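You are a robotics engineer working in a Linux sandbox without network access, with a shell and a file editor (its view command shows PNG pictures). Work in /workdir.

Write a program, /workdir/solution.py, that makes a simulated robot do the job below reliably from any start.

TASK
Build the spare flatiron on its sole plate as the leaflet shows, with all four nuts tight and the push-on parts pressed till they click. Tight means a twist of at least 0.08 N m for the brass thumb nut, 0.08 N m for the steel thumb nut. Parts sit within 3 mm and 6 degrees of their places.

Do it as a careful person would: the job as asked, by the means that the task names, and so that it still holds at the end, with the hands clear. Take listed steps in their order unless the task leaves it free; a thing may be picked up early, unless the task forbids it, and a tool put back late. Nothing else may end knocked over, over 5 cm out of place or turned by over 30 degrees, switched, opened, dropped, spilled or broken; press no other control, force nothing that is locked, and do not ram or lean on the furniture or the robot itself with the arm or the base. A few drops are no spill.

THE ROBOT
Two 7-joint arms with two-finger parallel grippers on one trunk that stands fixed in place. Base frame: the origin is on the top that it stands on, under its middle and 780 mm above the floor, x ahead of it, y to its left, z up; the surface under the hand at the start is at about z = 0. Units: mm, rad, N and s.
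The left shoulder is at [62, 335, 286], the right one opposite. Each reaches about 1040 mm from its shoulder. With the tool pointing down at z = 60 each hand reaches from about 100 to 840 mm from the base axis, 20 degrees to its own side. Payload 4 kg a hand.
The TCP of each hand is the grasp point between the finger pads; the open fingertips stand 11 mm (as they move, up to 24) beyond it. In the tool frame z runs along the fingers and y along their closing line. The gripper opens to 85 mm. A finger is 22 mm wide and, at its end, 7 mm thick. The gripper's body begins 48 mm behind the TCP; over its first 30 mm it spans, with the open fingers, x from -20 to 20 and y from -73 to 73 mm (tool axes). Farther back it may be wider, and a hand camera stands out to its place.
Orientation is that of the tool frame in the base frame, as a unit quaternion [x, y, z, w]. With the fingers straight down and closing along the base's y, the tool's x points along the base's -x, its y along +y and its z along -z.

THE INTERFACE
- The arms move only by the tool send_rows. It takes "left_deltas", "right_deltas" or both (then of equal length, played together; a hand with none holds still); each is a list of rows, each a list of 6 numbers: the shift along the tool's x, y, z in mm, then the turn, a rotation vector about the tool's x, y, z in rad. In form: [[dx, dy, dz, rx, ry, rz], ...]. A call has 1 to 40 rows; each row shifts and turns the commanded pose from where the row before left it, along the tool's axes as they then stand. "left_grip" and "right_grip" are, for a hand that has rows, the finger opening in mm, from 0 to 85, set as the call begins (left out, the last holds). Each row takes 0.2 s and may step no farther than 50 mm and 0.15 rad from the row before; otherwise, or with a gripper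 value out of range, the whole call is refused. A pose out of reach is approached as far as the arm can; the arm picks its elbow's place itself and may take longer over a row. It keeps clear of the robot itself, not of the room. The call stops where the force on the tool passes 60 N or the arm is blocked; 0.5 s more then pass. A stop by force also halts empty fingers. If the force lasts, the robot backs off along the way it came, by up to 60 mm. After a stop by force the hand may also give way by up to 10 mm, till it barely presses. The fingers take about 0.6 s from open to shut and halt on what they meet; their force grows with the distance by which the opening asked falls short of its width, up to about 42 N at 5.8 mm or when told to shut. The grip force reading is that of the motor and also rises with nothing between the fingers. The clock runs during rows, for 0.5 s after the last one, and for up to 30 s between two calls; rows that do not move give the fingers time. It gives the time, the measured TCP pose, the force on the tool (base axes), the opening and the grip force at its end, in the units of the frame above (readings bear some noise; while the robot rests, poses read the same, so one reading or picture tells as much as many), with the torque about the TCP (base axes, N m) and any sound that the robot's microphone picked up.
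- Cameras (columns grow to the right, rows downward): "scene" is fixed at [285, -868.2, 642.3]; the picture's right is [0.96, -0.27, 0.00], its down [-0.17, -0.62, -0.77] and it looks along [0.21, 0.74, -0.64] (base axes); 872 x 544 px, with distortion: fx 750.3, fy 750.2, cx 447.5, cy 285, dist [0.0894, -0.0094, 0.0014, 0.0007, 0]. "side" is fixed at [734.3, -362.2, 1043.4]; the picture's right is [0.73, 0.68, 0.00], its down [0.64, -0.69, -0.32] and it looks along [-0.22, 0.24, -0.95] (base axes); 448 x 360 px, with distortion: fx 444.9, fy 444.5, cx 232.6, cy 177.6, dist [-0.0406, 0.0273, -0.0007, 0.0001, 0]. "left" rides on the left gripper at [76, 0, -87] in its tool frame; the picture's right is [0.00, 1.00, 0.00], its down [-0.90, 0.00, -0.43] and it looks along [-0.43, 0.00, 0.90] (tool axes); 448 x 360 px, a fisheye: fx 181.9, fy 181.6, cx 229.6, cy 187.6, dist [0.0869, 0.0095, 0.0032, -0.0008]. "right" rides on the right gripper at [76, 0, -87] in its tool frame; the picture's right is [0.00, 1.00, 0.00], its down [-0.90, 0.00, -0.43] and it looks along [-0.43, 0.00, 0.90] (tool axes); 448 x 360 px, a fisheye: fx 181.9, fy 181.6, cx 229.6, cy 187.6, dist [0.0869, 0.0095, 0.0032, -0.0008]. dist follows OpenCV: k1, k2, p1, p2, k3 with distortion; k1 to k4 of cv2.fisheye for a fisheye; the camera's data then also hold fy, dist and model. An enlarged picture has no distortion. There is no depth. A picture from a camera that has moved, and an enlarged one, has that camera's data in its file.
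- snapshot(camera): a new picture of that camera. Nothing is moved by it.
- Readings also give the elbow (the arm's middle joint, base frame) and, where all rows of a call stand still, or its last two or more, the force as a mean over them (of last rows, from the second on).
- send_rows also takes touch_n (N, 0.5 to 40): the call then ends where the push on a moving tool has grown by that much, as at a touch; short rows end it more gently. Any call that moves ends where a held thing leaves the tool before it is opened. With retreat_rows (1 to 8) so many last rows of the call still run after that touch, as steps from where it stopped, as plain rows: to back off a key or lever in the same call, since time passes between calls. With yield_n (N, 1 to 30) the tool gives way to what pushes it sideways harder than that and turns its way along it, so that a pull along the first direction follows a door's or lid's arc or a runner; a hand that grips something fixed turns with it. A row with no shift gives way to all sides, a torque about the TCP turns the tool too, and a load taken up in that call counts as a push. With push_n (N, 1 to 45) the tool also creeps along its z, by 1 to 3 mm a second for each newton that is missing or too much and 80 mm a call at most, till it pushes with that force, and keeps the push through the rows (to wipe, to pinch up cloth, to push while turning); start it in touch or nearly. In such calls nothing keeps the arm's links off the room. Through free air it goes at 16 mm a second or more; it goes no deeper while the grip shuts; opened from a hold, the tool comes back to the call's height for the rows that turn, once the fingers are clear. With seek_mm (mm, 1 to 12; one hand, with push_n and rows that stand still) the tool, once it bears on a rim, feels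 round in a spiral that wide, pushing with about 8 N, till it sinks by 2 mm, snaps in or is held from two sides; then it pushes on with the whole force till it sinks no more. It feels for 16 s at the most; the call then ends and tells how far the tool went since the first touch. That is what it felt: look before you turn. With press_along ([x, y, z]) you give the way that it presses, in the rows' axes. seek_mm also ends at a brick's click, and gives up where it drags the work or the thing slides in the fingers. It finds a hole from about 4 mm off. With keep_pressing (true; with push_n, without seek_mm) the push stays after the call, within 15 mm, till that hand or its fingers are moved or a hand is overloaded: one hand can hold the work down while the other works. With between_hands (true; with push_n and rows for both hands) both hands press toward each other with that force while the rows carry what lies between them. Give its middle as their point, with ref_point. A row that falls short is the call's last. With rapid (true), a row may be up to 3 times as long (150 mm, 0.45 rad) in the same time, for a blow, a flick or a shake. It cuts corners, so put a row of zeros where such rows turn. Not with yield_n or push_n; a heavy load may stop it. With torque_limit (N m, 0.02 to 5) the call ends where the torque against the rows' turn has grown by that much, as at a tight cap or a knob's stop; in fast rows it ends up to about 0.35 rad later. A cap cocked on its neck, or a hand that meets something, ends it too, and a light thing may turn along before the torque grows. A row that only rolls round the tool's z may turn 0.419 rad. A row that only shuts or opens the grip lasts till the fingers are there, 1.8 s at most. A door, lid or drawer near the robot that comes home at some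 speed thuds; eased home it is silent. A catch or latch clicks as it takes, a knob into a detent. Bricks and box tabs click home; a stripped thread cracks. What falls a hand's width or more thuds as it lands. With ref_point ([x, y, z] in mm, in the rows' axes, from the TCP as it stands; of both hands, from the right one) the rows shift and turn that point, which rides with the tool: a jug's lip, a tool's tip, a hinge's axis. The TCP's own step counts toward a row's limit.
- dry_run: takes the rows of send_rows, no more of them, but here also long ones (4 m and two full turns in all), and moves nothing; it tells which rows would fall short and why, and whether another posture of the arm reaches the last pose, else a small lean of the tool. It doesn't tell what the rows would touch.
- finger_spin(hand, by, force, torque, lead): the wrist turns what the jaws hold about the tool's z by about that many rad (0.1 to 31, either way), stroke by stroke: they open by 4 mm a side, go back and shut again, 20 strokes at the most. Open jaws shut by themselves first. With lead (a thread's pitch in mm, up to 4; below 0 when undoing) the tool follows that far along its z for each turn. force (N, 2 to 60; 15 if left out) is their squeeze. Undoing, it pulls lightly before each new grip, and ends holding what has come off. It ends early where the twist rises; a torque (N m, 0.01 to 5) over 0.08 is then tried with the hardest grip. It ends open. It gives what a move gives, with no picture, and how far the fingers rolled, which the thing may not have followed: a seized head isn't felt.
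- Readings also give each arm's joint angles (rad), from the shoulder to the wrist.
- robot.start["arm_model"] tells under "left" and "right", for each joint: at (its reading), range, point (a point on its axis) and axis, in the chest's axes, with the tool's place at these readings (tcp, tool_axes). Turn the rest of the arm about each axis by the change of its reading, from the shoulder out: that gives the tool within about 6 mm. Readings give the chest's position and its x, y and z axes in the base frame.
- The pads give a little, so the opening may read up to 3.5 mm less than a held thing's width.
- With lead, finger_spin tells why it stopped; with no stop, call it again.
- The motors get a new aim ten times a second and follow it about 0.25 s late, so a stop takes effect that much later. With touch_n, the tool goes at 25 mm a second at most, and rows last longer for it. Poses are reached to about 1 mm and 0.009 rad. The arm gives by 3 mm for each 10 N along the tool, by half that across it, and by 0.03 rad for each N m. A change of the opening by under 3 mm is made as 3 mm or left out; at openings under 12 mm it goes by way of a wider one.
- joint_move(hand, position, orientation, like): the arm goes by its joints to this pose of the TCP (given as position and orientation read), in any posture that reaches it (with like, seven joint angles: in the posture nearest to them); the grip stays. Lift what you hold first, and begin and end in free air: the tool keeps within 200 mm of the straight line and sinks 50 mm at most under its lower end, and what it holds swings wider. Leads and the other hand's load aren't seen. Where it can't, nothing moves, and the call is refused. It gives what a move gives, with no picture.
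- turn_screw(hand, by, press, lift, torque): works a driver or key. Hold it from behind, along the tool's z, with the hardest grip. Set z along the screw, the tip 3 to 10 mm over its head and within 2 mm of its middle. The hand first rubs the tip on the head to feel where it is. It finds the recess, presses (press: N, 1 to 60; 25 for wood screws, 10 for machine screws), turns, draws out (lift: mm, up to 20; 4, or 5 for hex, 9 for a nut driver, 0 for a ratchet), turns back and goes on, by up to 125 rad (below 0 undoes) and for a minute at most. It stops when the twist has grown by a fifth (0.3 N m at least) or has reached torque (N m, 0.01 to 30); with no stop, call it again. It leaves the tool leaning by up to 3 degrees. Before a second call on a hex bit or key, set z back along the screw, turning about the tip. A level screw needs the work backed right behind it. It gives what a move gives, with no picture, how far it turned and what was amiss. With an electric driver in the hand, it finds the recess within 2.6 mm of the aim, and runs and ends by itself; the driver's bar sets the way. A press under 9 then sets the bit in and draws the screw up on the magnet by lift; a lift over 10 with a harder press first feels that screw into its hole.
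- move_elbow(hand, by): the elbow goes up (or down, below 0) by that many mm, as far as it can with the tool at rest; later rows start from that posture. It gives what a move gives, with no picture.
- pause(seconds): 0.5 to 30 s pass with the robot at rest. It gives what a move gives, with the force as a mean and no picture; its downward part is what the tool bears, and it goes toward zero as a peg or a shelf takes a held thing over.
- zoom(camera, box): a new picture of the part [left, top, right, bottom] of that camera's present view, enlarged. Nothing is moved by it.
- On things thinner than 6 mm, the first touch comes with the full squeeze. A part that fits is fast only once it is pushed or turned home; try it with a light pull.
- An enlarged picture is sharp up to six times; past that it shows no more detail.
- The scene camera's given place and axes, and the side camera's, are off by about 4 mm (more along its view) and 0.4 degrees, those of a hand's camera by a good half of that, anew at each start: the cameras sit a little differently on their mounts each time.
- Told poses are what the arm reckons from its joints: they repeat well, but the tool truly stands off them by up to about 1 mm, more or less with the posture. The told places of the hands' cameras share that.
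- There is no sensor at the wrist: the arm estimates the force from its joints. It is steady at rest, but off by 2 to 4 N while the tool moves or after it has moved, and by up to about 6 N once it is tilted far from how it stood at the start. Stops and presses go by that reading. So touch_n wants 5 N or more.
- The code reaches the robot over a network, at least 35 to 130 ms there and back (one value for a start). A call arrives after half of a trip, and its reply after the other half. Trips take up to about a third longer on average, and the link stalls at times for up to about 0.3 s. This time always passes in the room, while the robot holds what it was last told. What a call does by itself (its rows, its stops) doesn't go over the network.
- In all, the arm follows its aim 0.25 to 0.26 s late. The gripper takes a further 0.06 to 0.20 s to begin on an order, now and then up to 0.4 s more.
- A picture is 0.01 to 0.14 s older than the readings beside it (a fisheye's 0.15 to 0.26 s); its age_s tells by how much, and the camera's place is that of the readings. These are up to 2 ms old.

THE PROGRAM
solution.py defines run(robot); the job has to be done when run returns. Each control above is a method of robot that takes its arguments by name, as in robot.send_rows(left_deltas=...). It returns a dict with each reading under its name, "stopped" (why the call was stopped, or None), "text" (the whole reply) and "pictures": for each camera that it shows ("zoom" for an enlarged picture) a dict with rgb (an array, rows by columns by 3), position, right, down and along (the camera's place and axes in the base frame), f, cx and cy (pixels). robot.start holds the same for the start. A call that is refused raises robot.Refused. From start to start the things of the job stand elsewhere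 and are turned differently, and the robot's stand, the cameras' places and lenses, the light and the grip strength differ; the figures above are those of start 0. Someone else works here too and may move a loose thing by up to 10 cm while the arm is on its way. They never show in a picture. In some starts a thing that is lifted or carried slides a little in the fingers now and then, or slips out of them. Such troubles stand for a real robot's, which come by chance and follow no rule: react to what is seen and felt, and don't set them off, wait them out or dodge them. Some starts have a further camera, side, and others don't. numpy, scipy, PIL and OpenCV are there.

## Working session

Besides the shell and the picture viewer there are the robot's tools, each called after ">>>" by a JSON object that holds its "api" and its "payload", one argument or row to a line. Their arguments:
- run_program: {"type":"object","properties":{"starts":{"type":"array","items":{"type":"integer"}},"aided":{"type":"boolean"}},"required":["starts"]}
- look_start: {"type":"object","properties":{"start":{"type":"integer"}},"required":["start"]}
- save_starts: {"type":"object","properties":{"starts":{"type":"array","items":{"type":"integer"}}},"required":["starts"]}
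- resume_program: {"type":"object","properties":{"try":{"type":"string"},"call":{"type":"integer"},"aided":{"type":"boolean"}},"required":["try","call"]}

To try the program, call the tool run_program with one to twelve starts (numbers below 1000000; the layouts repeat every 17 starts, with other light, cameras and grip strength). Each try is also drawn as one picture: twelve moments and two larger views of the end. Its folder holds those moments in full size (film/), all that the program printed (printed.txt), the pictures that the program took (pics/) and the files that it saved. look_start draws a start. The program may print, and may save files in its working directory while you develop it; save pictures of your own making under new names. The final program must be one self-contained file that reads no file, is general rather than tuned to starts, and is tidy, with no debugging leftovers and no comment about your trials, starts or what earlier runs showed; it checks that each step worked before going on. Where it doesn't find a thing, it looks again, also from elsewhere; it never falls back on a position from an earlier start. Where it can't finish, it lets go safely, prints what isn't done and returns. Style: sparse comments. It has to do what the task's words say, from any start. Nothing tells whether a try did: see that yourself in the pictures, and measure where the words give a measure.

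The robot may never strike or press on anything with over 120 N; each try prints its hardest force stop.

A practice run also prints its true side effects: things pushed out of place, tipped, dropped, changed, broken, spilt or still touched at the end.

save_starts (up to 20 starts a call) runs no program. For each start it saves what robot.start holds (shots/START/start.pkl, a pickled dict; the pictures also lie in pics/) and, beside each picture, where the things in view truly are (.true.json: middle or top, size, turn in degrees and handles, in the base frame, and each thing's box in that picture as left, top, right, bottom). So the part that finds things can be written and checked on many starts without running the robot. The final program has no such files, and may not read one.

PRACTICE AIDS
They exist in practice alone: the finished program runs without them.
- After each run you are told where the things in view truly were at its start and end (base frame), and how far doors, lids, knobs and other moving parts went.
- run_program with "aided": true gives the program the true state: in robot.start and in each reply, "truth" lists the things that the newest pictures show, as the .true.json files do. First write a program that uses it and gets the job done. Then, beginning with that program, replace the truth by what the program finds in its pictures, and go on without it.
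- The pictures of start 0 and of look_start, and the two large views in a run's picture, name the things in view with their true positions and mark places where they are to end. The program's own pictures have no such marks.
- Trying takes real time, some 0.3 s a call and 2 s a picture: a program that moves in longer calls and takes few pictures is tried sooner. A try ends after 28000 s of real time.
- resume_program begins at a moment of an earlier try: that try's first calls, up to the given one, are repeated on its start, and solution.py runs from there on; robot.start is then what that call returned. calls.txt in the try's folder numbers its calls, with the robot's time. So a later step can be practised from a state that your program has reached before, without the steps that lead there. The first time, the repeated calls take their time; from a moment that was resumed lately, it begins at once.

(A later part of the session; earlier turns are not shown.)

```bash
cd /workdir && wc -l src/*.py
```

```text
   225 src/a_geom.py
   219 src/b_parts.py
   171 src/c_view.py
   268 src/d_arm.py
   249 src/e_plan.py
   362 src/f_find.py
   264 src/g_scout.py
   466 src/h_job.py
    18 src/z_run.py
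  2242 total
RUN 022 causes: (1) straight move between two vantage poses hit the rear long stud (sole is loose on the board, board loose on table); (2) plan_strokes clearance==level margin bug; (3) find() chose the other nut while one sat on the stud; (4) fuse lifted after pressing took the block along; (5) outer knuckle model too slim (handle); (6) programs share my 4 GB: surveys OOM-killed with 12 in parallel; (7) s9 spindle along board edge needs end-to-end hold. Cap dev runs (abort early): batch took 7 h.
```

```bash
cd /workdir && cat src/a_geom.py src/b_parts.py
```

```text
"""Builds the flatiron on its sole plate, in the leaflet's order. Units: mm, rad, N."""
from collections import Counter
from functools import lru_cache, partial

import cv2
import numpy as np
from scipy.spatial import ConvexHull
from scipy.spatial.transform import Rotation

X, Y, Z = np.eye(3)
rad = np.radians


def unit(v):
    v = np.asarray(v, float)
    return v / np.maximum(np.linalg.norm(v, axis=-1, keepdims=True), 1e-12)


def turn(axis, angle=1.0):
    return cv2.Rodrigues(np.asarray(axis, float) * angle)[0]


def rotvec(R):
    return Rotation.from_matrix(R).as_rotvec()


def angle(a, b):
    return np.arccos(np.clip(np.dot(unit(a), unit(b)), -1, 1))


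def pose(R=None, p=(0, 0, 0)):
    T = np.eye(4)
    T[:3, 3] = p
    if R is not None:
        T[:3, :3] = R
    return T


def shift(x, y, z):
    return pose(None, (x, y, z))


def inv(T):
    return pose(T[:3, :3].T, -T[:3, :3].T @ T[:3, 3])


def carry(T, points):
    return np.asarray(points, float) @ T[:3, :3].T + T[:3, 3]


def moved(T, d=(0, 0, 0), w=(0, 0, 0)):
    """T shifted by d and turned by w about its own origin, both in base axes."""
    return pose(turn(w) @ T[:3, :3], T[:3, 3] + d)


def swing(a, b):
    """The smallest rotation that takes direction a to direction b."""
    axis = np.cross(unit(a), unit(b))
    if np.linalg.norm(axis) < 1e-9:
        axis = np.cross(a, X if abs(unit(a)[0]) < 0.9 else Y)
    return turn(unit(axis), angle(a, b))


def downward(yaw):
    c, s = np.cos(yaw), np.sin(yaw)
    return np.array([[c, s, 0], [s, -c, 0], [0, 0, -1.0]])


def heading(v):
    return np.arctan2(v[1], v[0])


def wrap(a):
    return (a + np.pi) % (2 * np.pi) - np.pi


def apart(A, B):
    """Distance and angle between two poses."""
    return np.linalg.norm(A[:3, 3] - B[:3, 3]), np.linalg.norm(rotvec(A[:3, :3].T @ B[:3, :3]))


def carry_all(poses, points):
    return np.einsum('nij,mj->nmi', poses[:, :3, :3], points) + poses[:, None, :3, 3]


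def thinned(items, most):
    return items[np.linspace(0, len(items) - 1, min(most, len(items))).round().astype(int)]


def well_spread(points, count):
    """Indices of so many of the points, far from one another."""
    chosen, gaps = [0], np.inf
    while len(chosen) < count:
        gaps = np.minimum(gaps, np.linalg.norm(points - points[chosen[-1]], axis=1))
        chosen.append(gaps.argmax())
    return chosen


def circle(r, n=32):
    a = np.arange(n) * 2 * np.pi / n
    return r * np.c_[np.cos(a), np.sin(a)]


def oblong(hx, hy, r, n=3):
    points = []
    for k, (sx, sy) in enumerate(((1, 1), (-1, 1), (-1, -1), (1, -1))):
        a = (k + np.linspace(0, 1, n + 1)) * np.pi / 2
        points.append(np.c_[sx * (hx - r) + r * np.cos(a), sy * (hy - r) + r * np.sin(a)])
    return np.vstack(points)


def mirrored(half):
    half = np.array(half, float)
    return np.vstack([half[::-1], half * [1, -1]])


def ring(outline, z):
    return np.c_[outline, np.full(len(outline), float(z))]


class Shape:
    """A body made of convex lofts: its edges, hulls and skin points (a mirror's have no colour)."""

    def __init__(self, step=1.0):
        self.step = step
        self.edges = np.zeros((0, 14))
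        self.skin = np.zeros((0, 6))
        self.colours = np.zeros(0, 'U8')
        self.corners = np.zeros((0, 3))
        self.hulls, self.ends = [], []

    def _edge(self, a, b, n1, n2, crease):
        rows = []
        for a, b, n1, n2, crease in zip(a, b, n1, n2, crease):
            length = np.linalg.norm(b - a)
            k = max(1, int(round(length / self.step)))
            rest = np.r_[unit(b - a), n1, n2, crease, length / k]
            rows.append(np.c_[a + np.outer((np.arange(k) + 0.5) / k, b - a), np.tile(rest, (k, 1))])
        self.edges = np.vstack([self.edges] + rows)

    def _paint(self, points, normals, colour):
        self.skin = np.vstack([self.skin, np.c_[points, np.broadcast_to(normals, points.shape)]])
        self.colours = np.r_[self.colours, [colour] * len(points)]

    def loft(self, rings, colour='', at=np.eye(4), lines=(), sharp=50):
        r = carry(at, np.array(rings))
        hull = np.unique(ConvexHull(r.reshape(-1, 3)).equations.round(4), axis=0)
        bare = (self.skin[:, :3] @ hull[:, :3].T + hull[:, 3]).max(1) > 0.02
        self.skin, self.colours = self.skin[bare], self.colours[bare]
        after = np.roll(r, -1, 1)
        sides = unit(np.cross(after[1:] - r[:-1], r[1:] - after[:-1]))
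        up = np.broadcast_to(at[:3, 2], r[:1].shape)
        faces = np.concatenate([-up, sides, up])
        limit = np.cos(rad(sharp))
        for k in range(len(r)):
            crease = (np.sum(faces[k] * faces[k + 1], 1) < limit) | (k in lines)
            self._edge(r[k], after[k], faces[k], faces[k + 1], crease)
        for k, n in enumerate(sides):
            before = np.roll(n, 1, 0)
            self._edge(r[k], r[k + 1], before, n, np.sum(before * n, 1) < limit)
            height = np.linalg.norm(r[k + 1] - r[k], axis=1).mean()
            for j in range(len(n)):
                width = np.linalg.norm(after[k, j] - r[k, j])
                for s in self._spread(width):
                    t = self._spread(height)[:, None]
                    low, high = (r[i, j] + s * (after[i, j] - r[i, j]) for i in (k, k + 1))
                    self._paint(low + t * (high - low), n[j], colour)
        for k, normal in ((0, -at[:3, 2]), (-1, at[:3, 2])):
            middle = r[k].mean(0)
            rim = np.vstack([a + np.outer(self._spread(np.linalg.norm(b - a)), b - a)
                             for a, b in zip(r[k], after[k])])
            for s in (0.35, 0.6, 0.85):
                self._paint(middle + s * (rim - middle), normal, colour)
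        self.corners = np.vstack([self.corners, r.reshape(-1, 3)])
        self.ends.append(len(self.corners))
        self.hulls.append(hull)
        return self

    def _spread(self, length):
        k = max(1, int(round(length / (2.5 * self.step))))
        return (np.arange(k) + 0.5) / k

    def lathe(self, profile, colour='', at=np.eye(4), lines=(), n=32):
        return self.loft([ring(circle(r, n), z) for r, z in profile], colour, at, lines)

    def prism(self, outline, z0, z1, colour='', at=np.eye(4)):
        return self.loft([ring(outline, z0), ring(outline, z1)], colour, at)

    def mark(self, outline, z, x=0.0, y=0.0, side=1):
        """A line on a level face, such as the rim of a hole."""
        a = ring(np.asarray(outline) + [x, y], z)
        n = np.tile(Z * side, (len(a), 1))
        self._edge(a, np.roll(a, -1, 0), n, n, np.ones(len(a)))
        return self

    def blocks(self, points, eye, margin=-0.25):
        """Which points this body hides from the eye (all in its own frame)."""
        hidden = np.zeros(len(points), bool)
        for hull in self.hulls:
            near = points @ hull[:, :3].T + hull[:, 3] - margin
            far = hull[:, :3] @ eye + hull[:, 3] - margin
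            with np.errstate(divide='ignore', invalid='ignore'):
                t = near / (near - far)
            enter = np.where(near > 0, np.where(far < 0, t, 2), 0).max(1)
            leave = np.where((near <= 0) & (far > 0), t, 1).min(1)
            hidden |= enter < leave
        return hidden

    def distance(self, points):
        return np.min([(points @ hull[:, :3].T + hull[:, 3]).max(1) for hull in self.hulls], 0)

    def pieces(self, T):
        return np.split(carry(T, self.corners), self.ends[:-1])

    @property
    def bounds(self):
        return self.corners.min(0), self.corners.max(0)

    def contour(self, eye, most=10 ** 4):
        """Indices of the edges that show from the eye."""
        e = self.edges
        ray = eye - e[:, :3]
        front1, front2 = np.sum(ray * e[:, 6:9], 1) > 0, np.sum(ray * e[:, 9:12], 1) > 0
        k = thinned(np.flatnonzero((front1 != front2) | (front1 & (e[:, 12] > 0))), most)
        return k[~self.blocks(e[k, :3], eye)]


# The iron's frame: origin on top of the sole at its thick post, x toward the tip.
SOLE_LINE = mirrored([(-95.3, 39.6), (-91.6, 43.3), (-30, 43.5), (-15, 43.0), (0, 41.7), (15, 39.25), (30, 35.6),
                      (45, 31.0), (60, 25.35), (75, 18.35), (90, 9.9), (103.4, 1.5)])
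PLATE_LINE = mirrored([(-66, 24), (-62, 28), (-30, 28), (-15, 27.7), (0, 26.45), (15, 24.1), (30, 20.75),
                       (45, 16.4), (67, 8.1)])
DECK_LINE = mirrored([(-91.7, 24.8), (-87.6, 28.9), (-30, 28.95), (-15, 28.75), (0, 27.8), (15, 26.05), (30, 23.5),
                      (45, 20.2), (60, 16.1), (75.8, 10.85)])
SKIRT_LINE = mirrored([(-95, 39), (-91, 43), (-30, 43), (-15, 42.6), (0, 41.3), (15, 38.8), (35, 33.8), (55, 27),
                       (78, 16.5), (102, 1.5)])
PLATE_HOLES = [(56, 0, 3.2), (-56, 0, 3.2), (18, 0, 3.2), (0, 0, 4.2), (-30, 19, 3.7), (-30, -19, 3.7)]
STUDS = [(56, 0, 2.3, 59.6), (-56, 0, 2.3, 59.6), (-30, 19, 2.45, 21.5), (-30, -19, 2.45, 21.5), (0, 0, 2.95, 25),
         (18, 0, 2.0, 26), (-78.5, 13, 1.9, 10), (-78.5, -13, 1.9, 10)]
BOARD_HALF, SOLE_PLACE = np.array([370, 160]), shift(0, 35, 7)
SOLE_THICKNESS, BOARD_THICKNESS, THREAD = 7, 9, 0.8


def with_pin(shape, x, y, r, z0, z1, colour):
    return shape.lathe([(r, z0), (r, z1 - 0.55 * r), (0.62 * r, z1)], colour, shift(x, y, 0), n=16)


def with_holes(shape, z, holes, underneath=()):
    for x, y, r in holes:
        shape.mark(circle(r, 24), z, x, y)
    for x, y, r in underneath:
        shape.mark(circle(r, 24), 0, x, y, -1)
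    return shape


def drum(r, h, colour, top=0.0, bottom=0.0, bevel=0.35):
    shape = Shape(0.7).lathe([(r - bevel, 0), (r, bevel), (r, h - bevel), (r - bevel, h)], colour, lines=(1, 2))
    if top:
        shape.mark(circle(top, 24), h)
    if bottom:
        shape.mark(circle(bottom, 24), 0, side=-1)
    return shape


def make_nut(r, h, colour):
    shape = Shape(0.7).lathe([(r - 0.6, 0), (r + 0.1, 0.7), (r + 0.1, h - 0.7), (r - 0.6, h)], colour, lines=(0, 3))
    return shape.mark(circle(2.82, 24), h).mark(circle(3.85, 24), 0, side=-1)


def make_sole():
    shape = Shape(1.2).prism(SOLE_LINE, -SOLE_THICKNESS, 0, 'metal')
    for x, y, r, h in STUDS:
        with_pin(shape, x, y, r, 0, h, 'metal')
    return shape


def make_fittings():
    """The jig, the rests and the pegs, in the board's frame."""
    blocks = [(6, 29.4, 5, -102.3, 35, 0)]
    blocks += [(27, 6.1, 5, -57.15, 35 + side * 50.4, 0) for side in (1, -1)]
    blocks += [(18, 6.3, 5, 69.45, 35 + side * 28.56, -side * rad(24)) for side in (1, -1)]
    blocks += [(5, 15, 7, x + d, y, 0) for x, y in ((-257.5, 110), (-257.5, 25), (253, 0)) for d in (39.5, -39.5)]
    shape = Shape(2)
    for hx, hy, height, x, y, yaw in blocks:
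        shape.prism(oblong(hx, hy, 0.5, 1), 0, height, 'brown', pose(turn(Z, yaw), (x, y, 0)))
    for x, r, height in ((-319, 1.7, 6), (115.5, 2.5, 9)):
        shape.lathe([(r, 0), (r, height)], 'wood', shift(x, -110, 0), n=8)
    return shape


def make_cover():
    top = DECK_LINE * [0.996, 0.985]
    shape = Shape(1.2).loft([ring(SKIRT_LINE, 0), ring(SKIRT_LINE, 3), ring(top, 34)])
    return with_holes(shape.prism(top, 34, 40, 'metal'), 40, [(56, 0, 3.8), (-56, 0, 3.8), (0, 0, 7.8)])


def make_thermostat():
    shape = Shape(0.7).prism(oblong(19, 9, 2) + [8, 0], 0, 8, 'blue').lathe([(6, 8), (6, 11)], 'brass')
    for side in (1, -1):
        shape.prism(oblong(8.2, 1.75, 0.05, 1) + [17.8, side * 5.77], 8, 8.5, 'brass')
    return with_holes(with_pin(shape, 0, 0, 2.2, 11, 18, 'brass'), 8, [(18, 0, 2.65)], [(0, 0, 3.6), (18, 0, 2.65)])


def make_block():
    shape = with_pin(Shape(0.7).prism(oblong(7.9, 21, 1.8), 0, 12.4, 'brown'), 0, 0, 1.9, 12.4, 19, 'brass')
    holes = [(0, 13, 2.63), (0, -13, 2.63)]
    return with_holes(shape, 12.4, holes, holes)


def make_bulb():
    dome = [(5.95 * np.cos(a), 11.2 + 5.6 * np.sin(a)) for a in np.linspace(0, 1.4, 5)]
    shape = Shape(0.7).lathe([(5.3, 0), (5.85, 0.6), (5.85, 7)])
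    shape.edges[:, 13] *= 0.25  # The base mirrors what it lies on, so its outline counts less.
    return shape.lathe([(5.95, 7)] + dome, 'white').mark(circle(2.3, 24), 0, side=-1)


def make_sleeve():
    shape = Shape(0.7).lathe([(7.2, 0), (8, 0.8), (8, 14)], 'grey').lathe([(7.35, 14), (5.6, 37.7)], 'grey')
    shape.edges = shape.edges[np.abs(shape.edges[:, 2] - 14) > 0.01]
    return shape.mark(circle(4.3, 24), 0, side=-1).mark(circle(4.3, 24), 37.7)


def make_handle():
    a = np.linspace(0, np.pi / 2, 4)
    section = [*zip(1 - np.sin(a), 50.3 - 6.3 * np.cos(a)), *zip(1 - np.cos(a), 57.6 + 6.3 * np.sin(a))]
    shape = Shape(1.2).loft([ring(oblong(73.7 - 6.3 * i, 12.1 - 6.3 * i, 6.5 - 6.3 * i), z) for i, z in section], 'red')
    for x in (56, -56):
        shape.lathe([(13.2, 0), (13.2, 13), (10.9, 29), (9.9, 34)], 'red', shift(x, 0, 0))
        shape.lathe([(9.9, 24), (10.9, 29), (11.7, 46), (9.7, 50)], 'red', shift(x, 0, 0))
        shape.mark(circle(9, 24), 0, x, side=-1)
    shape.lathe([(9, 61), (9, 64.8)], 'black', shift(-58, 0, 0)).lathe([(10.45, 61), (10.45, 65)], 'red', shift(54, 0, 0))
    shape.lathe([(6.1, 63.5), (6.1, 68)], 'brass', shift(54, 0, 0))
    return with_pin(with_pin(shape, -58, 0, 2.85, 63, 75.8, 'black'), 54, 0, 1.95, 66, 74, 'brass')


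class Hold:
    """A way to pinch a part: the closing line (None: any across its axis) and the patch that the pads meet."""

    def __init__(self, line, width, low, high):
        self.line, self.width = line, width
        spans = [np.linspace(a, b, max(1, int(round(b - a)) + 1)) for a, b in zip(low, high)]
        self.patch = np.stack(np.meshgrid(*spans), -1).reshape(-1, 3)
        self.middle = self.patch.mean(0)


def round_holds(r, z0, z1, length=0):
    holds = [Hold(None, 2 * r, (0, 0, z0), (0, 0, z1))]
    if length:
        holds.append(Hold(Z, length, (-0.6 * r, -0.6 * r, length / 2), (0.6 * r, 0.6 * r, length / 2)))
    return holds


class Kind:
    """fit: 'loose', 'push' or 'screw'. turns: how many ways round it goes on (0: any).

    socket: the radius of the rim that tells the underside, where both ends have the same outline.
    """

    def __init__(self, name, shape, holds, fit='loose', turns=0, socket=0.0):
        self.name, self.shape, self.holds = name, shape, holds
        self.fit, self.turns, self.socket = fit, turns, socket
        low, high = shape.bounds
        self.middle, self.size = (low + high) / 2, high - low
        self.radius = np.linalg.norm(shape.corners - self.middle, axis=1).max()
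        self.large = bool(self.radius > 40)
        points = np.vstack([shape.corners, shape.skin[:, :3]])
        self.balls = np.c_[points, np.zeros(len(points))][well_spread(points, 120 if self.large else 40)]


SOLE = Kind('sole plate', make_sole(), [], turns=1)
BOARD = Kind('board', Shape(4).prism(oblong(*BOARD_HALF, 0.1, 1), -BOARD_THICKNESS, 0, 'wood'), [], turns=2)
JIG = Kind('fittings', make_fittings(), [], turns=1)
ELEMENT = Kind('heating element', with_holes(Shape(1.2).prism(PLATE_LINE, 0, 4, 'beige'), 4, PLATE_HOLES),
               [Hold(Y, 56, (-33, 0, 0), (-13, 0, 4))], turns=1)
PLATE = Kind('pressure plate', with_holes(Shape(1.2).prism(PLATE_LINE, 0, 7, 'black'), 7, PLATE_HOLES),
             [Hold(Y, 56, (-33, 0, 0), (-13, 0, 7))], turns=1)
BRASS = Kind('brass nut', make_nut(8, 10, 'brass'), round_holds(8, 0.5, 9.5, 10), 'screw', socket=3.85)
STEEL = Kind('steel nut', make_nut(8.5, 12, 'metal'), round_holds(8.5, 0.5, 11.5, 12), 'screw', socket=3.85)
SPACER = Kind('spacer', drum(7.1, 8, 'white', 3.55, 3.55), round_holds(7, 0.5, 7.5, 8))
THERMOSTAT = Kind('thermostat', make_thermostat(),
                  [Hold(Y, 18, (-3, 0, 0), (17, 0, 8)), Hold(X, 38, (8, -7, 0), (8, 7, 8))], turns=1)
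SPINDLE = Kind('spindle', with_pin(drum(6, 23, 'yellow'), 0, 0, 2.8, 23, 30, 'metal'),
               round_holds(6, 0.5, 22.5), 'push')
BLOCK = Kind('terminal block', make_block(),
             [Hold(Y, 42, (-6, 0, 0), (6, 0, 12)), Hold(X, 16, (0, -10, 0), (0, 10, 12))], turns=2)
FUSE = Kind('fuse', drum(6, 13.6, 'green', bottom=2.6).lathe([(4.4, 12), (4.4, 14)]),
            round_holds(6, 0.5, 13.5, 14), 'push', socket=2.6)
COVER = Kind('cover', make_cover(), [Hold(Y, 58, (-33, 0, 34), (-13, 0, 40))], turns=1)
DECK = Kind('deck', with_holes(Shape(1.2).prism(DECK_LINE, 0, 9, 'red'), 9, [(56, 0, 3.45), (-56, 0, 3.45), (0, 0, 7.1)]),
            [Hold(Y, 58, (-33, 0, 0), (-13, 0, 9))], turns=1)
KNOB = Kind('knob', drum(17.9, 12, 'black'), round_holds(18, 0.5, 11.5, 12), 'push', socket=3.6)
HANDLE = Kind('handle', make_handle(),
              [Hold(Y, 24, (-10, 0, 49), (10, 0, 59)), Hold(Z, 20, (-10, -7, 54), (10, 7, 54)),
               Hold(X, 26.4, (56, 0, 0), (56, 0, 14)), Hold(X, 26.4, (-56, 0, 0), (-56, 0, 14))], 'push', turns=1)
BULB = Kind('bulb', make_bulb(), round_holds(6, 0.5, 11), 'push')
SLEEVE = Kind('cord sleeve', make_sleeve(), round_holds(8, 0.5, 14), 'push')
CAP = Kind('lamp cap', drum(9.45, 24.2, 'orange', bottom=7.6), round_holds(9.5, 0.5, 23.5, 24), 'push', socket=7.6)


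class Step:
    """A part, the earlier step whose part takes it (None: the sole), and its seat and pin tops in that one's frame."""

    def __init__(self, kind, host, seat, pins):
        self.kind, self.host, self.seat, self.pins = kind, host, shift(*seat), np.array(pins, float)
        self.rise = self.pins[:, 2].max() - seat[2]


LONG_STUDS = [(56, 0, 59.6), (-56, 0, 59.6)]
LEAFLET = {
    'element': Step(ELEMENT, None, (0, 0, 0), LONG_STUDS),
    'plate': Step(PLATE, None, (0, 0, 4), LONG_STUDS),
    'left brass nut': Step(BRASS, None, (-30, 19, 11), [(-30, 19, 21.5)]),
    'right brass nut': Step(BRASS, None, (-30, -19, 11), [(-30, -19, 21.5)]),
    'spacer': Step(SPACER, None, (0, 0, 11), [(0, 0, 25)]),
    'thermostat': Step(THERMOSTAT, None, (0, 0, 19), [(0, 0, 25), (18, 0, 26)]),
    'spindle': Step(SPINDLE, 'thermostat', (0, 0, 11), [(0, 0, 18)]),
    'block': Step(BLOCK, None, (-78.5, 0, 0), [(-78.5, 13, 10), (-78.5, -13, 10)]),
    'fuse': Step(FUSE, 'block', (0, 0, 12.4), [(0, 0, 19)]),
    'cover': Step(COVER, None, (0, 0, 0), LONG_STUDS),
    'deck': Step(DECK, None, (0, 0, 40), LONG_STUDS),
    'front steel nut': Step(STEEL, None, (56, 0, 49), [(56, 0, 59.6)]),
    'rear steel nut': Step(STEEL, None, (-56, 0, 49), [(-56, 0, 59.6)]),
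    'knob': Step(KNOB, 'spindle', (0, 0, 23), [(0, 0, 30)]),
    'handle': Step(HANDLE, 'deck', (0, 0, 9), [(56, 0, 21), (-56, 0, 21)]),
    'bulb': Step(BULB, 'handle', (54, 0, 68), [(54, 0, 74)]),
    'sleeve': Step(SLEEVE, 'handle', (-58, 0, 64.8), [(-58, 0, 75.8)]),
    'cap': Step(CAP, 'bulb', (0, 0, -3), [(0, 0, 16.8)]),
}


class Body:
    """A thing in the room. score and evidence tell how well pictures bore it out, sure that it needs no closer look."""

    def __init__(self, kind, T):
        self.kind, self.shape, self.pose = kind, kind.shape, T
        self.score, self.evidence, self.sure = 0.0, 0.0, False

    @property
    def middle(self):
        return carry(self.pose, self.kind.middle)

    @property
    def tilt(self):
        return angle(self.pose[:3, 2], Z)
```

```bash
cd /workdir && cat src/d_arm.py
```

```text
PITCH = np.arctan2(0.4307, 0.9025)
MOUNT = pose(np.array([Y, [-np.cos(PITCH), 0, -np.sin(PITCH)], [-np.sin(PITCH), 0, np.cos(PITCH)]]).T, (75.7, 0, -86.8))
PAD_HALF, PAD_THICK, PAD_LENGTH = 11.0, 6.6, 37.5
SWIVELS = rad(np.arange(-60, 61, 15))


class Trouble(Exception):
    """Something went wrong that a fresh look and another try may mend."""


class NoWay(Trouble):
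    """The arm cannot get to a pose."""


class Hopeless(Exception):
    """The job cannot go on."""


def tip(width):
    """How far the fingertips stand beyond the TCP at this opening."""
    return 11 + np.sqrt(57.27 ** 2 - (width / 2 - 5.78) ** 2) - np.sqrt(57.27 ** 2 - 36.72 ** 2)


@lru_cache(None)
def pads(width):
    """The pads' edges, as the hand's camera sees them."""
    a, r, half = np.linspace(0, np.pi / 2, 5), 4.7, 10.92
    corner = np.c_[half - r + r * np.cos(a), r * np.sin(a) - r]
    outline = np.vstack([[[-half, -PAD_LENGTH], [half, -PAD_LENGTH]], corner, corner[::-1] * [-1, 1]])
    at, inner = pose(turn(X, np.pi / 2), (0, 0, tip(width))), width / 2 + 0.15
    shape = Shape(0.7).prism(outline, -inner - 6.55, -inner, at=at).prism(outline, inner, inner + 6.55, at=at)
    y, z = np.abs(shape.edges[:, 1]), shape.edges[:, 2] - tip(width)
    shape.edges = shape.edges[(z > -30) & ((y < inner + 6.4) | (z > -7))]
    return shape


@lru_cache(None)
def finger_screen(width):
    shape, end = Shape(50), tip(width)
    for side in (1, -1):
        shape.prism(oblong(11, 3.3, 0.1, 1) + [0, side * (width / 2 + 3.3)], end - 38, end)
        shape.prism(oblong(7.5, 4, 0.1, 1) + [0, side * (width / 2 + 10)], end - 38, end - 6)
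        shape.prism(oblong(17, 16, 0.1, 1) + [0, side * (width / 2 + 16)], -80, end - 37)
    return shape.prism(oblong(20, 35, 0.1, 1), -85, -47)


@lru_cache(None)
def gripper_balls(width, shut):
    """Balls (x, y, z, r) that fill the hand at an opening, with the fingers as long as they get at `shut`."""
    h, end = width / 2, tip(width)
    balls = [(x, h + y, tip(shut) - z, 0) for x in np.linspace(-PAD_HALF, PAD_HALF, 5) for y in (0, PAD_THICK)
             for z in (0, 5, 11, 19, 28, 37)]
    balls += [(x, h + 11, end - z, 2.7) for x in (-5, 0, 5) for z in (8.5, 16, 24, 32)]
    heel, pivot = np.array([h + 25.7, end - 51]), np.array([30.6, -83.1])
    knuckle = pivot + 0.556 * turn(Z, rad(-56))[:2, :2] @ (heel - pivot)
    toe, root = np.array([h + 7.8, end - 44.7]), np.array([12.7, -76.6])
    for side in (1, -1):
        balls += [(side * 7, *(heel + t * (knuckle - heel)), 7) for t in (0, 0.33, 0.66, 1)]
        balls += [(side * x, *(toe + t * (root - toe)), 6.5) for t, x in ((0, 8.5), (0.2, 9), (0.4, 13), (0.7, 13))]
        balls += [(side * 4, *(toe + heel) / 2, 7)]
    balls += [(0, 18, -60, 12), (0, 22, -85, 20), (62, 25, -150, 28)]
    balls += [(x, -y, z, r) for x, y, z, r in balls]
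    balls += [(0, 0, -60, 12), (-44, 0, -94, 19), (-44, 0, -108, 19), (81, 0, -98, 22), (0, 0, -130, 42)]
    return np.array(balls + [(0, 0, z, 46) for z in range(-170, -320, -35)])


def zyz(R, bend):
    """Angles about z, y and z that make up R; bend picks the sign of the middle one."""
    return (np.arctan2(bend * R[..., 1, 2], bend * R[..., 0, 2]), bend * np.arccos(np.clip(R[..., 2, 2], -1, 1)),
            np.arctan2(bend * R[..., 2, 1], -bend * R[..., 2, 0]))


class Rig:
    """The robot's calls and its latest readings."""

    def __init__(self, robot):
        self.robot, self.now, self.clicks = robot, robot.start, 0
        self.arms = [Arm(self, side) for side in ('right', 'left')]

    def call(self, name, **args):
        reply = getattr(self.robot, name)(**args)
        trace(name, args, reply)  #dev
        if 'left_position' in reply:
            self.now = reply
        self.clicks += any(word in str(reply.get('heard')) for word in ('snap', 'click'))
        return reply


class Arm:
    def __init__(self, rig, side):
        self.rig, self.side = rig, side
        start, model = rig.now, rig.now['arm_model'][side]
        joints = np.array(model['point'])
        self.chest = np.array(start['chest axes']).T
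        self.shoulder = start['chest position'] + self.chest @ [*joints[0, :2], joints[1, 2]]
        links = np.diff([*joints[1::2], model['tcp']], axis=0)
        self.upper, self.fore, self.hand = np.linalg.norm(links, axis=1)
        self.senses = np.ones(7)
        self.senses[::2] = np.sign(np.sum(np.array(model['axis'])[::2] * [Z, *links], 1))
        self.limits = np.array(model['range'])
        self.aim, self.mount, self.lens = self.pose, MOUNT, start['pictures'][side]

    def reading(self, name):
        return np.array(self.rig.now[f'{self.side}_{name}'])

    @property
    def pose(self):
        return pose(Rotation.from_quat(self.reading('orientation')).as_matrix(), self.reading('position'))

    @property
    def width(self):
        return float(self.reading('width'))

    def solve(self, poses, swivels=SWIVELS):
        """For each pose, swivel and wrist bend: joint angles, their room to the limits, and the elbow and wrist."""
        R = (self.chest.T @ poses[:, :3, :3])[:, None]
        wrist = ((poses[:, :3, 3] - self.shoulder) @ self.chest)[:, None] - self.hand * R[..., 2]
        d = np.linalg.norm(wrist, axis=-1, keepdims=True)
        line = wrist / d
        across = unit(np.cross(Z, line))
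        along = np.minimum((self.upper ** 2 - self.fore ** 2 + d * d) / (2 * d), self.upper - 0.01)
        s = np.asarray(swivels)[..., None]
        elbow = along * line + np.sqrt(self.upper ** 2 - along ** 2) * (np.cos(s) * np.cross(line, across) + np.sin(s) * across)
        u, f = unit(elbow), unit(wrist - elbow)
        n = unit(np.cross(u, f))
        upper, fore = (np.stack([np.cross(n, v), n, v], -1) for v in (u, f))
        a1, a2, a3 = zyz(upper, np.where(upper[..., 2, 0] < 0, 1, -1))
        a4 = np.arccos(np.clip(np.sum(u * f, -1), -1, 1))
        rest = np.swapaxes(fore, -1, -2) @ R @ turn(Z, np.pi)
        q = np.concatenate([np.stack([a1, a2, a3, a4, a5, a6, a7], -1) * self.senses
                            for a5, a6, a7 in (zyz(rest, 1), zyz(rest, -1))], 1)
        room = np.minimum(q - self.limits[:, 0], self.limits[:, 1] - q).min(-1)
        room = np.minimum(room, np.tile(a4, 2) - 0.2)
        room = np.where(d[..., 0] < self.upper + self.fore, room, -1)
        elbow, wrist = (np.tile(np.broadcast_to(v, u.shape), (1, 2, 1)) @ self.chest.T + self.shoulder for v in (elbow, wrist))
        return q, room, elbow, wrist

    def rows(self, poses, step):
        rows, A = [], self.aim
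        for B in poses:
            w, d = rotvec(A[:3, :3].T @ B[:3, :3]), B[:3, 3] - A[:3, 3]
            n = max(1, int(np.ceil(max(np.linalg.norm(d) / step, np.linalg.norm(w) / 0.145) - 1e-6)))
            rows += [[*map(float, d @ A[:3, :3] @ turn(w * i / n) / n), *map(float, w / n)] for i in range(n)]
            A = B
        return rows

    def can_follow(self, poses):
        """Whether the arm, as it stands, can go along these poses."""
        rows, A = [], self.aim
        for B in thinned(np.array(poses), 14):
            rows.append([*map(float, (B[:3, 3] - A[:3, 3]) @ A[:3, :3]), *map(float, rotvec(A[:3, :3].T @ B[:3, :3]))])
            A = B
        return 'short' not in self.rig.call('dry_run', **{f'{self.side}_deltas': rows})['text']

    def move(self, *poses, grip=None, step=45.0, still=0, loaded=False, **options):
        rows = self.rows(poses, step) + [[0.0] * 6] * still
        if grip is not None:
            options[f'{self.side}_grip'] = float(np.clip(grip, 0, 85))
        pieces = int(np.ceil(len(rows) / 40))
        for k in range(pieces):
            piece = rows[k * len(rows) // pieces:(k + 1) * len(rows) // pieces]
            reply = self.rig.call('send_rows', **{f'{self.side}_deltas': piece}, **options)
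            if reply['stopped']:
                break
        self.aim = poses[-1] if poses else self.aim
        if reply['stopped'] or not loaded:
            self.follow(reply['stopped'] or 'push_n' in options)
        return reply

    def follow(self, lost=False):
        """Keep the reckoning of the commanded pose in step with the readings."""
        now = self.pose
        distance, twist = apart(self.aim, now)
        share = 1 if lost or distance > 2 or twist > 0.03 else 0.3
        self.aim = moved(self.aim, share * (now - self.aim)[:3, 3], share * rotvec(now[:3, :3] @ self.aim[:3, :3].T))

    def grip(self, width):
        return self.move(grip=width, still=1)

    def press(self, forces):
        """Pushes down with each force in turn, steering the side load to nothing, till something clicks."""
        rest, zero = self.aim, self.reading('contact_force')
        load, give, clicks = np.zeros(3), 0.33, self.rig.clicks
        slant = -0.14 * unit((rest[:3, 3] - self.shoulder) * [1, 1, 0]) - Z
        for force in forces:
            depth = np.clip((force - load[2]) * give, 0, 8)
            reply = self.move(moved(self.aim, depth * slant + load * [0.12, 0.12, 0]), step=1.5, still=2, loaded=True)
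            load = self.reading('contact_force') - zero
            say('  press', force, load, (self.aim - rest)[:3, 3], (self.pose - rest)[:3, 3], self.width)  #dev
            if self.rig.clicks > clicks or reply['stopped'] or self.pose[2, 3] < rest[2, 3] - 12:
                break
            if load[2] > 8:
                give = np.clip((self.aim - self.pose)[2, 3] / -load[2], 0.15, 0.55)
        self.move(pose(rest[:3, :3], np.r_[rest[:2, 3], self.pose[2, 3]]), step=4, still=1)

    def roll(self, start, by, rate, grip):
        """From the start pose, turns the hand about its own axis once the fingers have moved; gives how far."""
        n = int(np.ceil(abs(by) / rate))
        rows = [[0.0] * 6] + self.rows([start], 5) + [[0.0] * 5 + [float(by / n)]] * n
        reply = self.rig.call('send_rows', **{f'{self.side}_deltas': rows, f'{self.side}_grip': float(grip)})
        self.aim = start @ pose(turn(Z, by))
        self.follow(reply['stopped'])
        if reply['stopped']:
            raise Trouble(reply['stopped'])
        return by + wrap(rotvec(start[:3, :3].T @ self.pose[:3, :3])[2] - by)

    def raise_elbow(self, height):
        sag = height - self.reading('elbow')[2]
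        if sag > 30:
            self.rig.call('move_elbow', hand=self.side, by=float(sag))
            self.follow()

    def swing_to(self, T, like):
        """Goes by the joints, in a posture like the given one or else in any; tells whether it got there."""
        place = dict(position=T[:3, 3].tolist(), orientation=Rotation.from_matrix(T[:3, :3]).as_quat().tolist())
        for posture in (dict(like=like.tolist()), {}):
            try:
                self.rig.call('joint_move', hand=self.side, **place, **posture)
            except self.rig.robot.Refused as error:
                say('REFUSED', self.side, self.reading('position'), self.reading('joint angles'), T[:3, 3], posture and like, error)  #dev
                continue
            self.aim = T
            self.follow()
            return apart(T, self.pose)[0] < 10
        return False

    def look(self, point, radius):
        """An enlarged picture of what lies round the point, or None if it is out of view."""
        lens = View(self.lens, self.pose @ self.mount)
        middle, half = lens.project(point), max(radius / lens.grain(point), 16)
        if not lens.inside(middle, 8) or angle(point - lens.eye, lens.camera[:3, 2]) > 1.05:
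            return None
        box = np.clip(np.r_[middle - half, middle + half], 0, np.tile(lens.rgb.shape[1::-1], 2))
        picture = self.rig.call('zoom', camera=self.side, box=[int(round(b)) for b in box])['pictures']['zoom']
        tool = pose(Rotation.from_matrix((told_camera(picture) @ inv(MOUNT))[:3, :3]).as_matrix(), self.reading('position'))
        view = View(picture, tool @ self.mount, [(finger_screen(round(self.width)), tool, 0.6)])
        view.tool, view.subject = tool, point
        view.width, view.side = self.width, self.side  #dev
        return view

    def calibrate(self):
        """Finds where the camera sits on the hand, from pictures of the fingers."""
        shots = []
        for width in (85, 55, 25):
            self.move(grip=width, still=5)
            for side in (1, -1):
                view = self.look(carry(self.pose, [0, side * (width / 2 + 3), tip(width) - 12]), 24)
                view.screens = []
                shots.append((view, pads(width)))
        gone = np.zeros(6)
        for reach in (4, 3, 2.5, 2, 1.5, 1, 0.7, 0.5, 0.4, 0.3):
            mount = moved(MOUNT, gone[:3], gone[3:])
            found = []
            for view, shape in shots:
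                view.camera = mount
                found.append(edge_gaps(shape, np.eye(4), [view], reach, ()))
            points, normals, gaps, weight, worth = map(np.concatenate, zip(*found))
            J = -np.c_[normals, np.cross(points - mount[:3, 3], normals)]
            prior, d = 1 / np.r_[[5.0] * 3, [0.004 if reach < 1.2 else 1e-4] * 3] ** 2, np.zeros(6)
            for _ in range(4):
                w = weight * worth / (1 + ((gaps - J @ d) / (reach / 3)) ** 2)
                d = np.linalg.solve(J.T @ (J * w[:, None]) + np.diag(prior), J.T @ (w * gaps) - prior * gone)
            gone += d
        self.mount = moved(MOUNT, gone[:3], gone[3:])
        say('calibration', self.side, gone[:3], np.degrees(gone[3:]), weight.mean())  #dev
        return weight.mean() > 0.3
```

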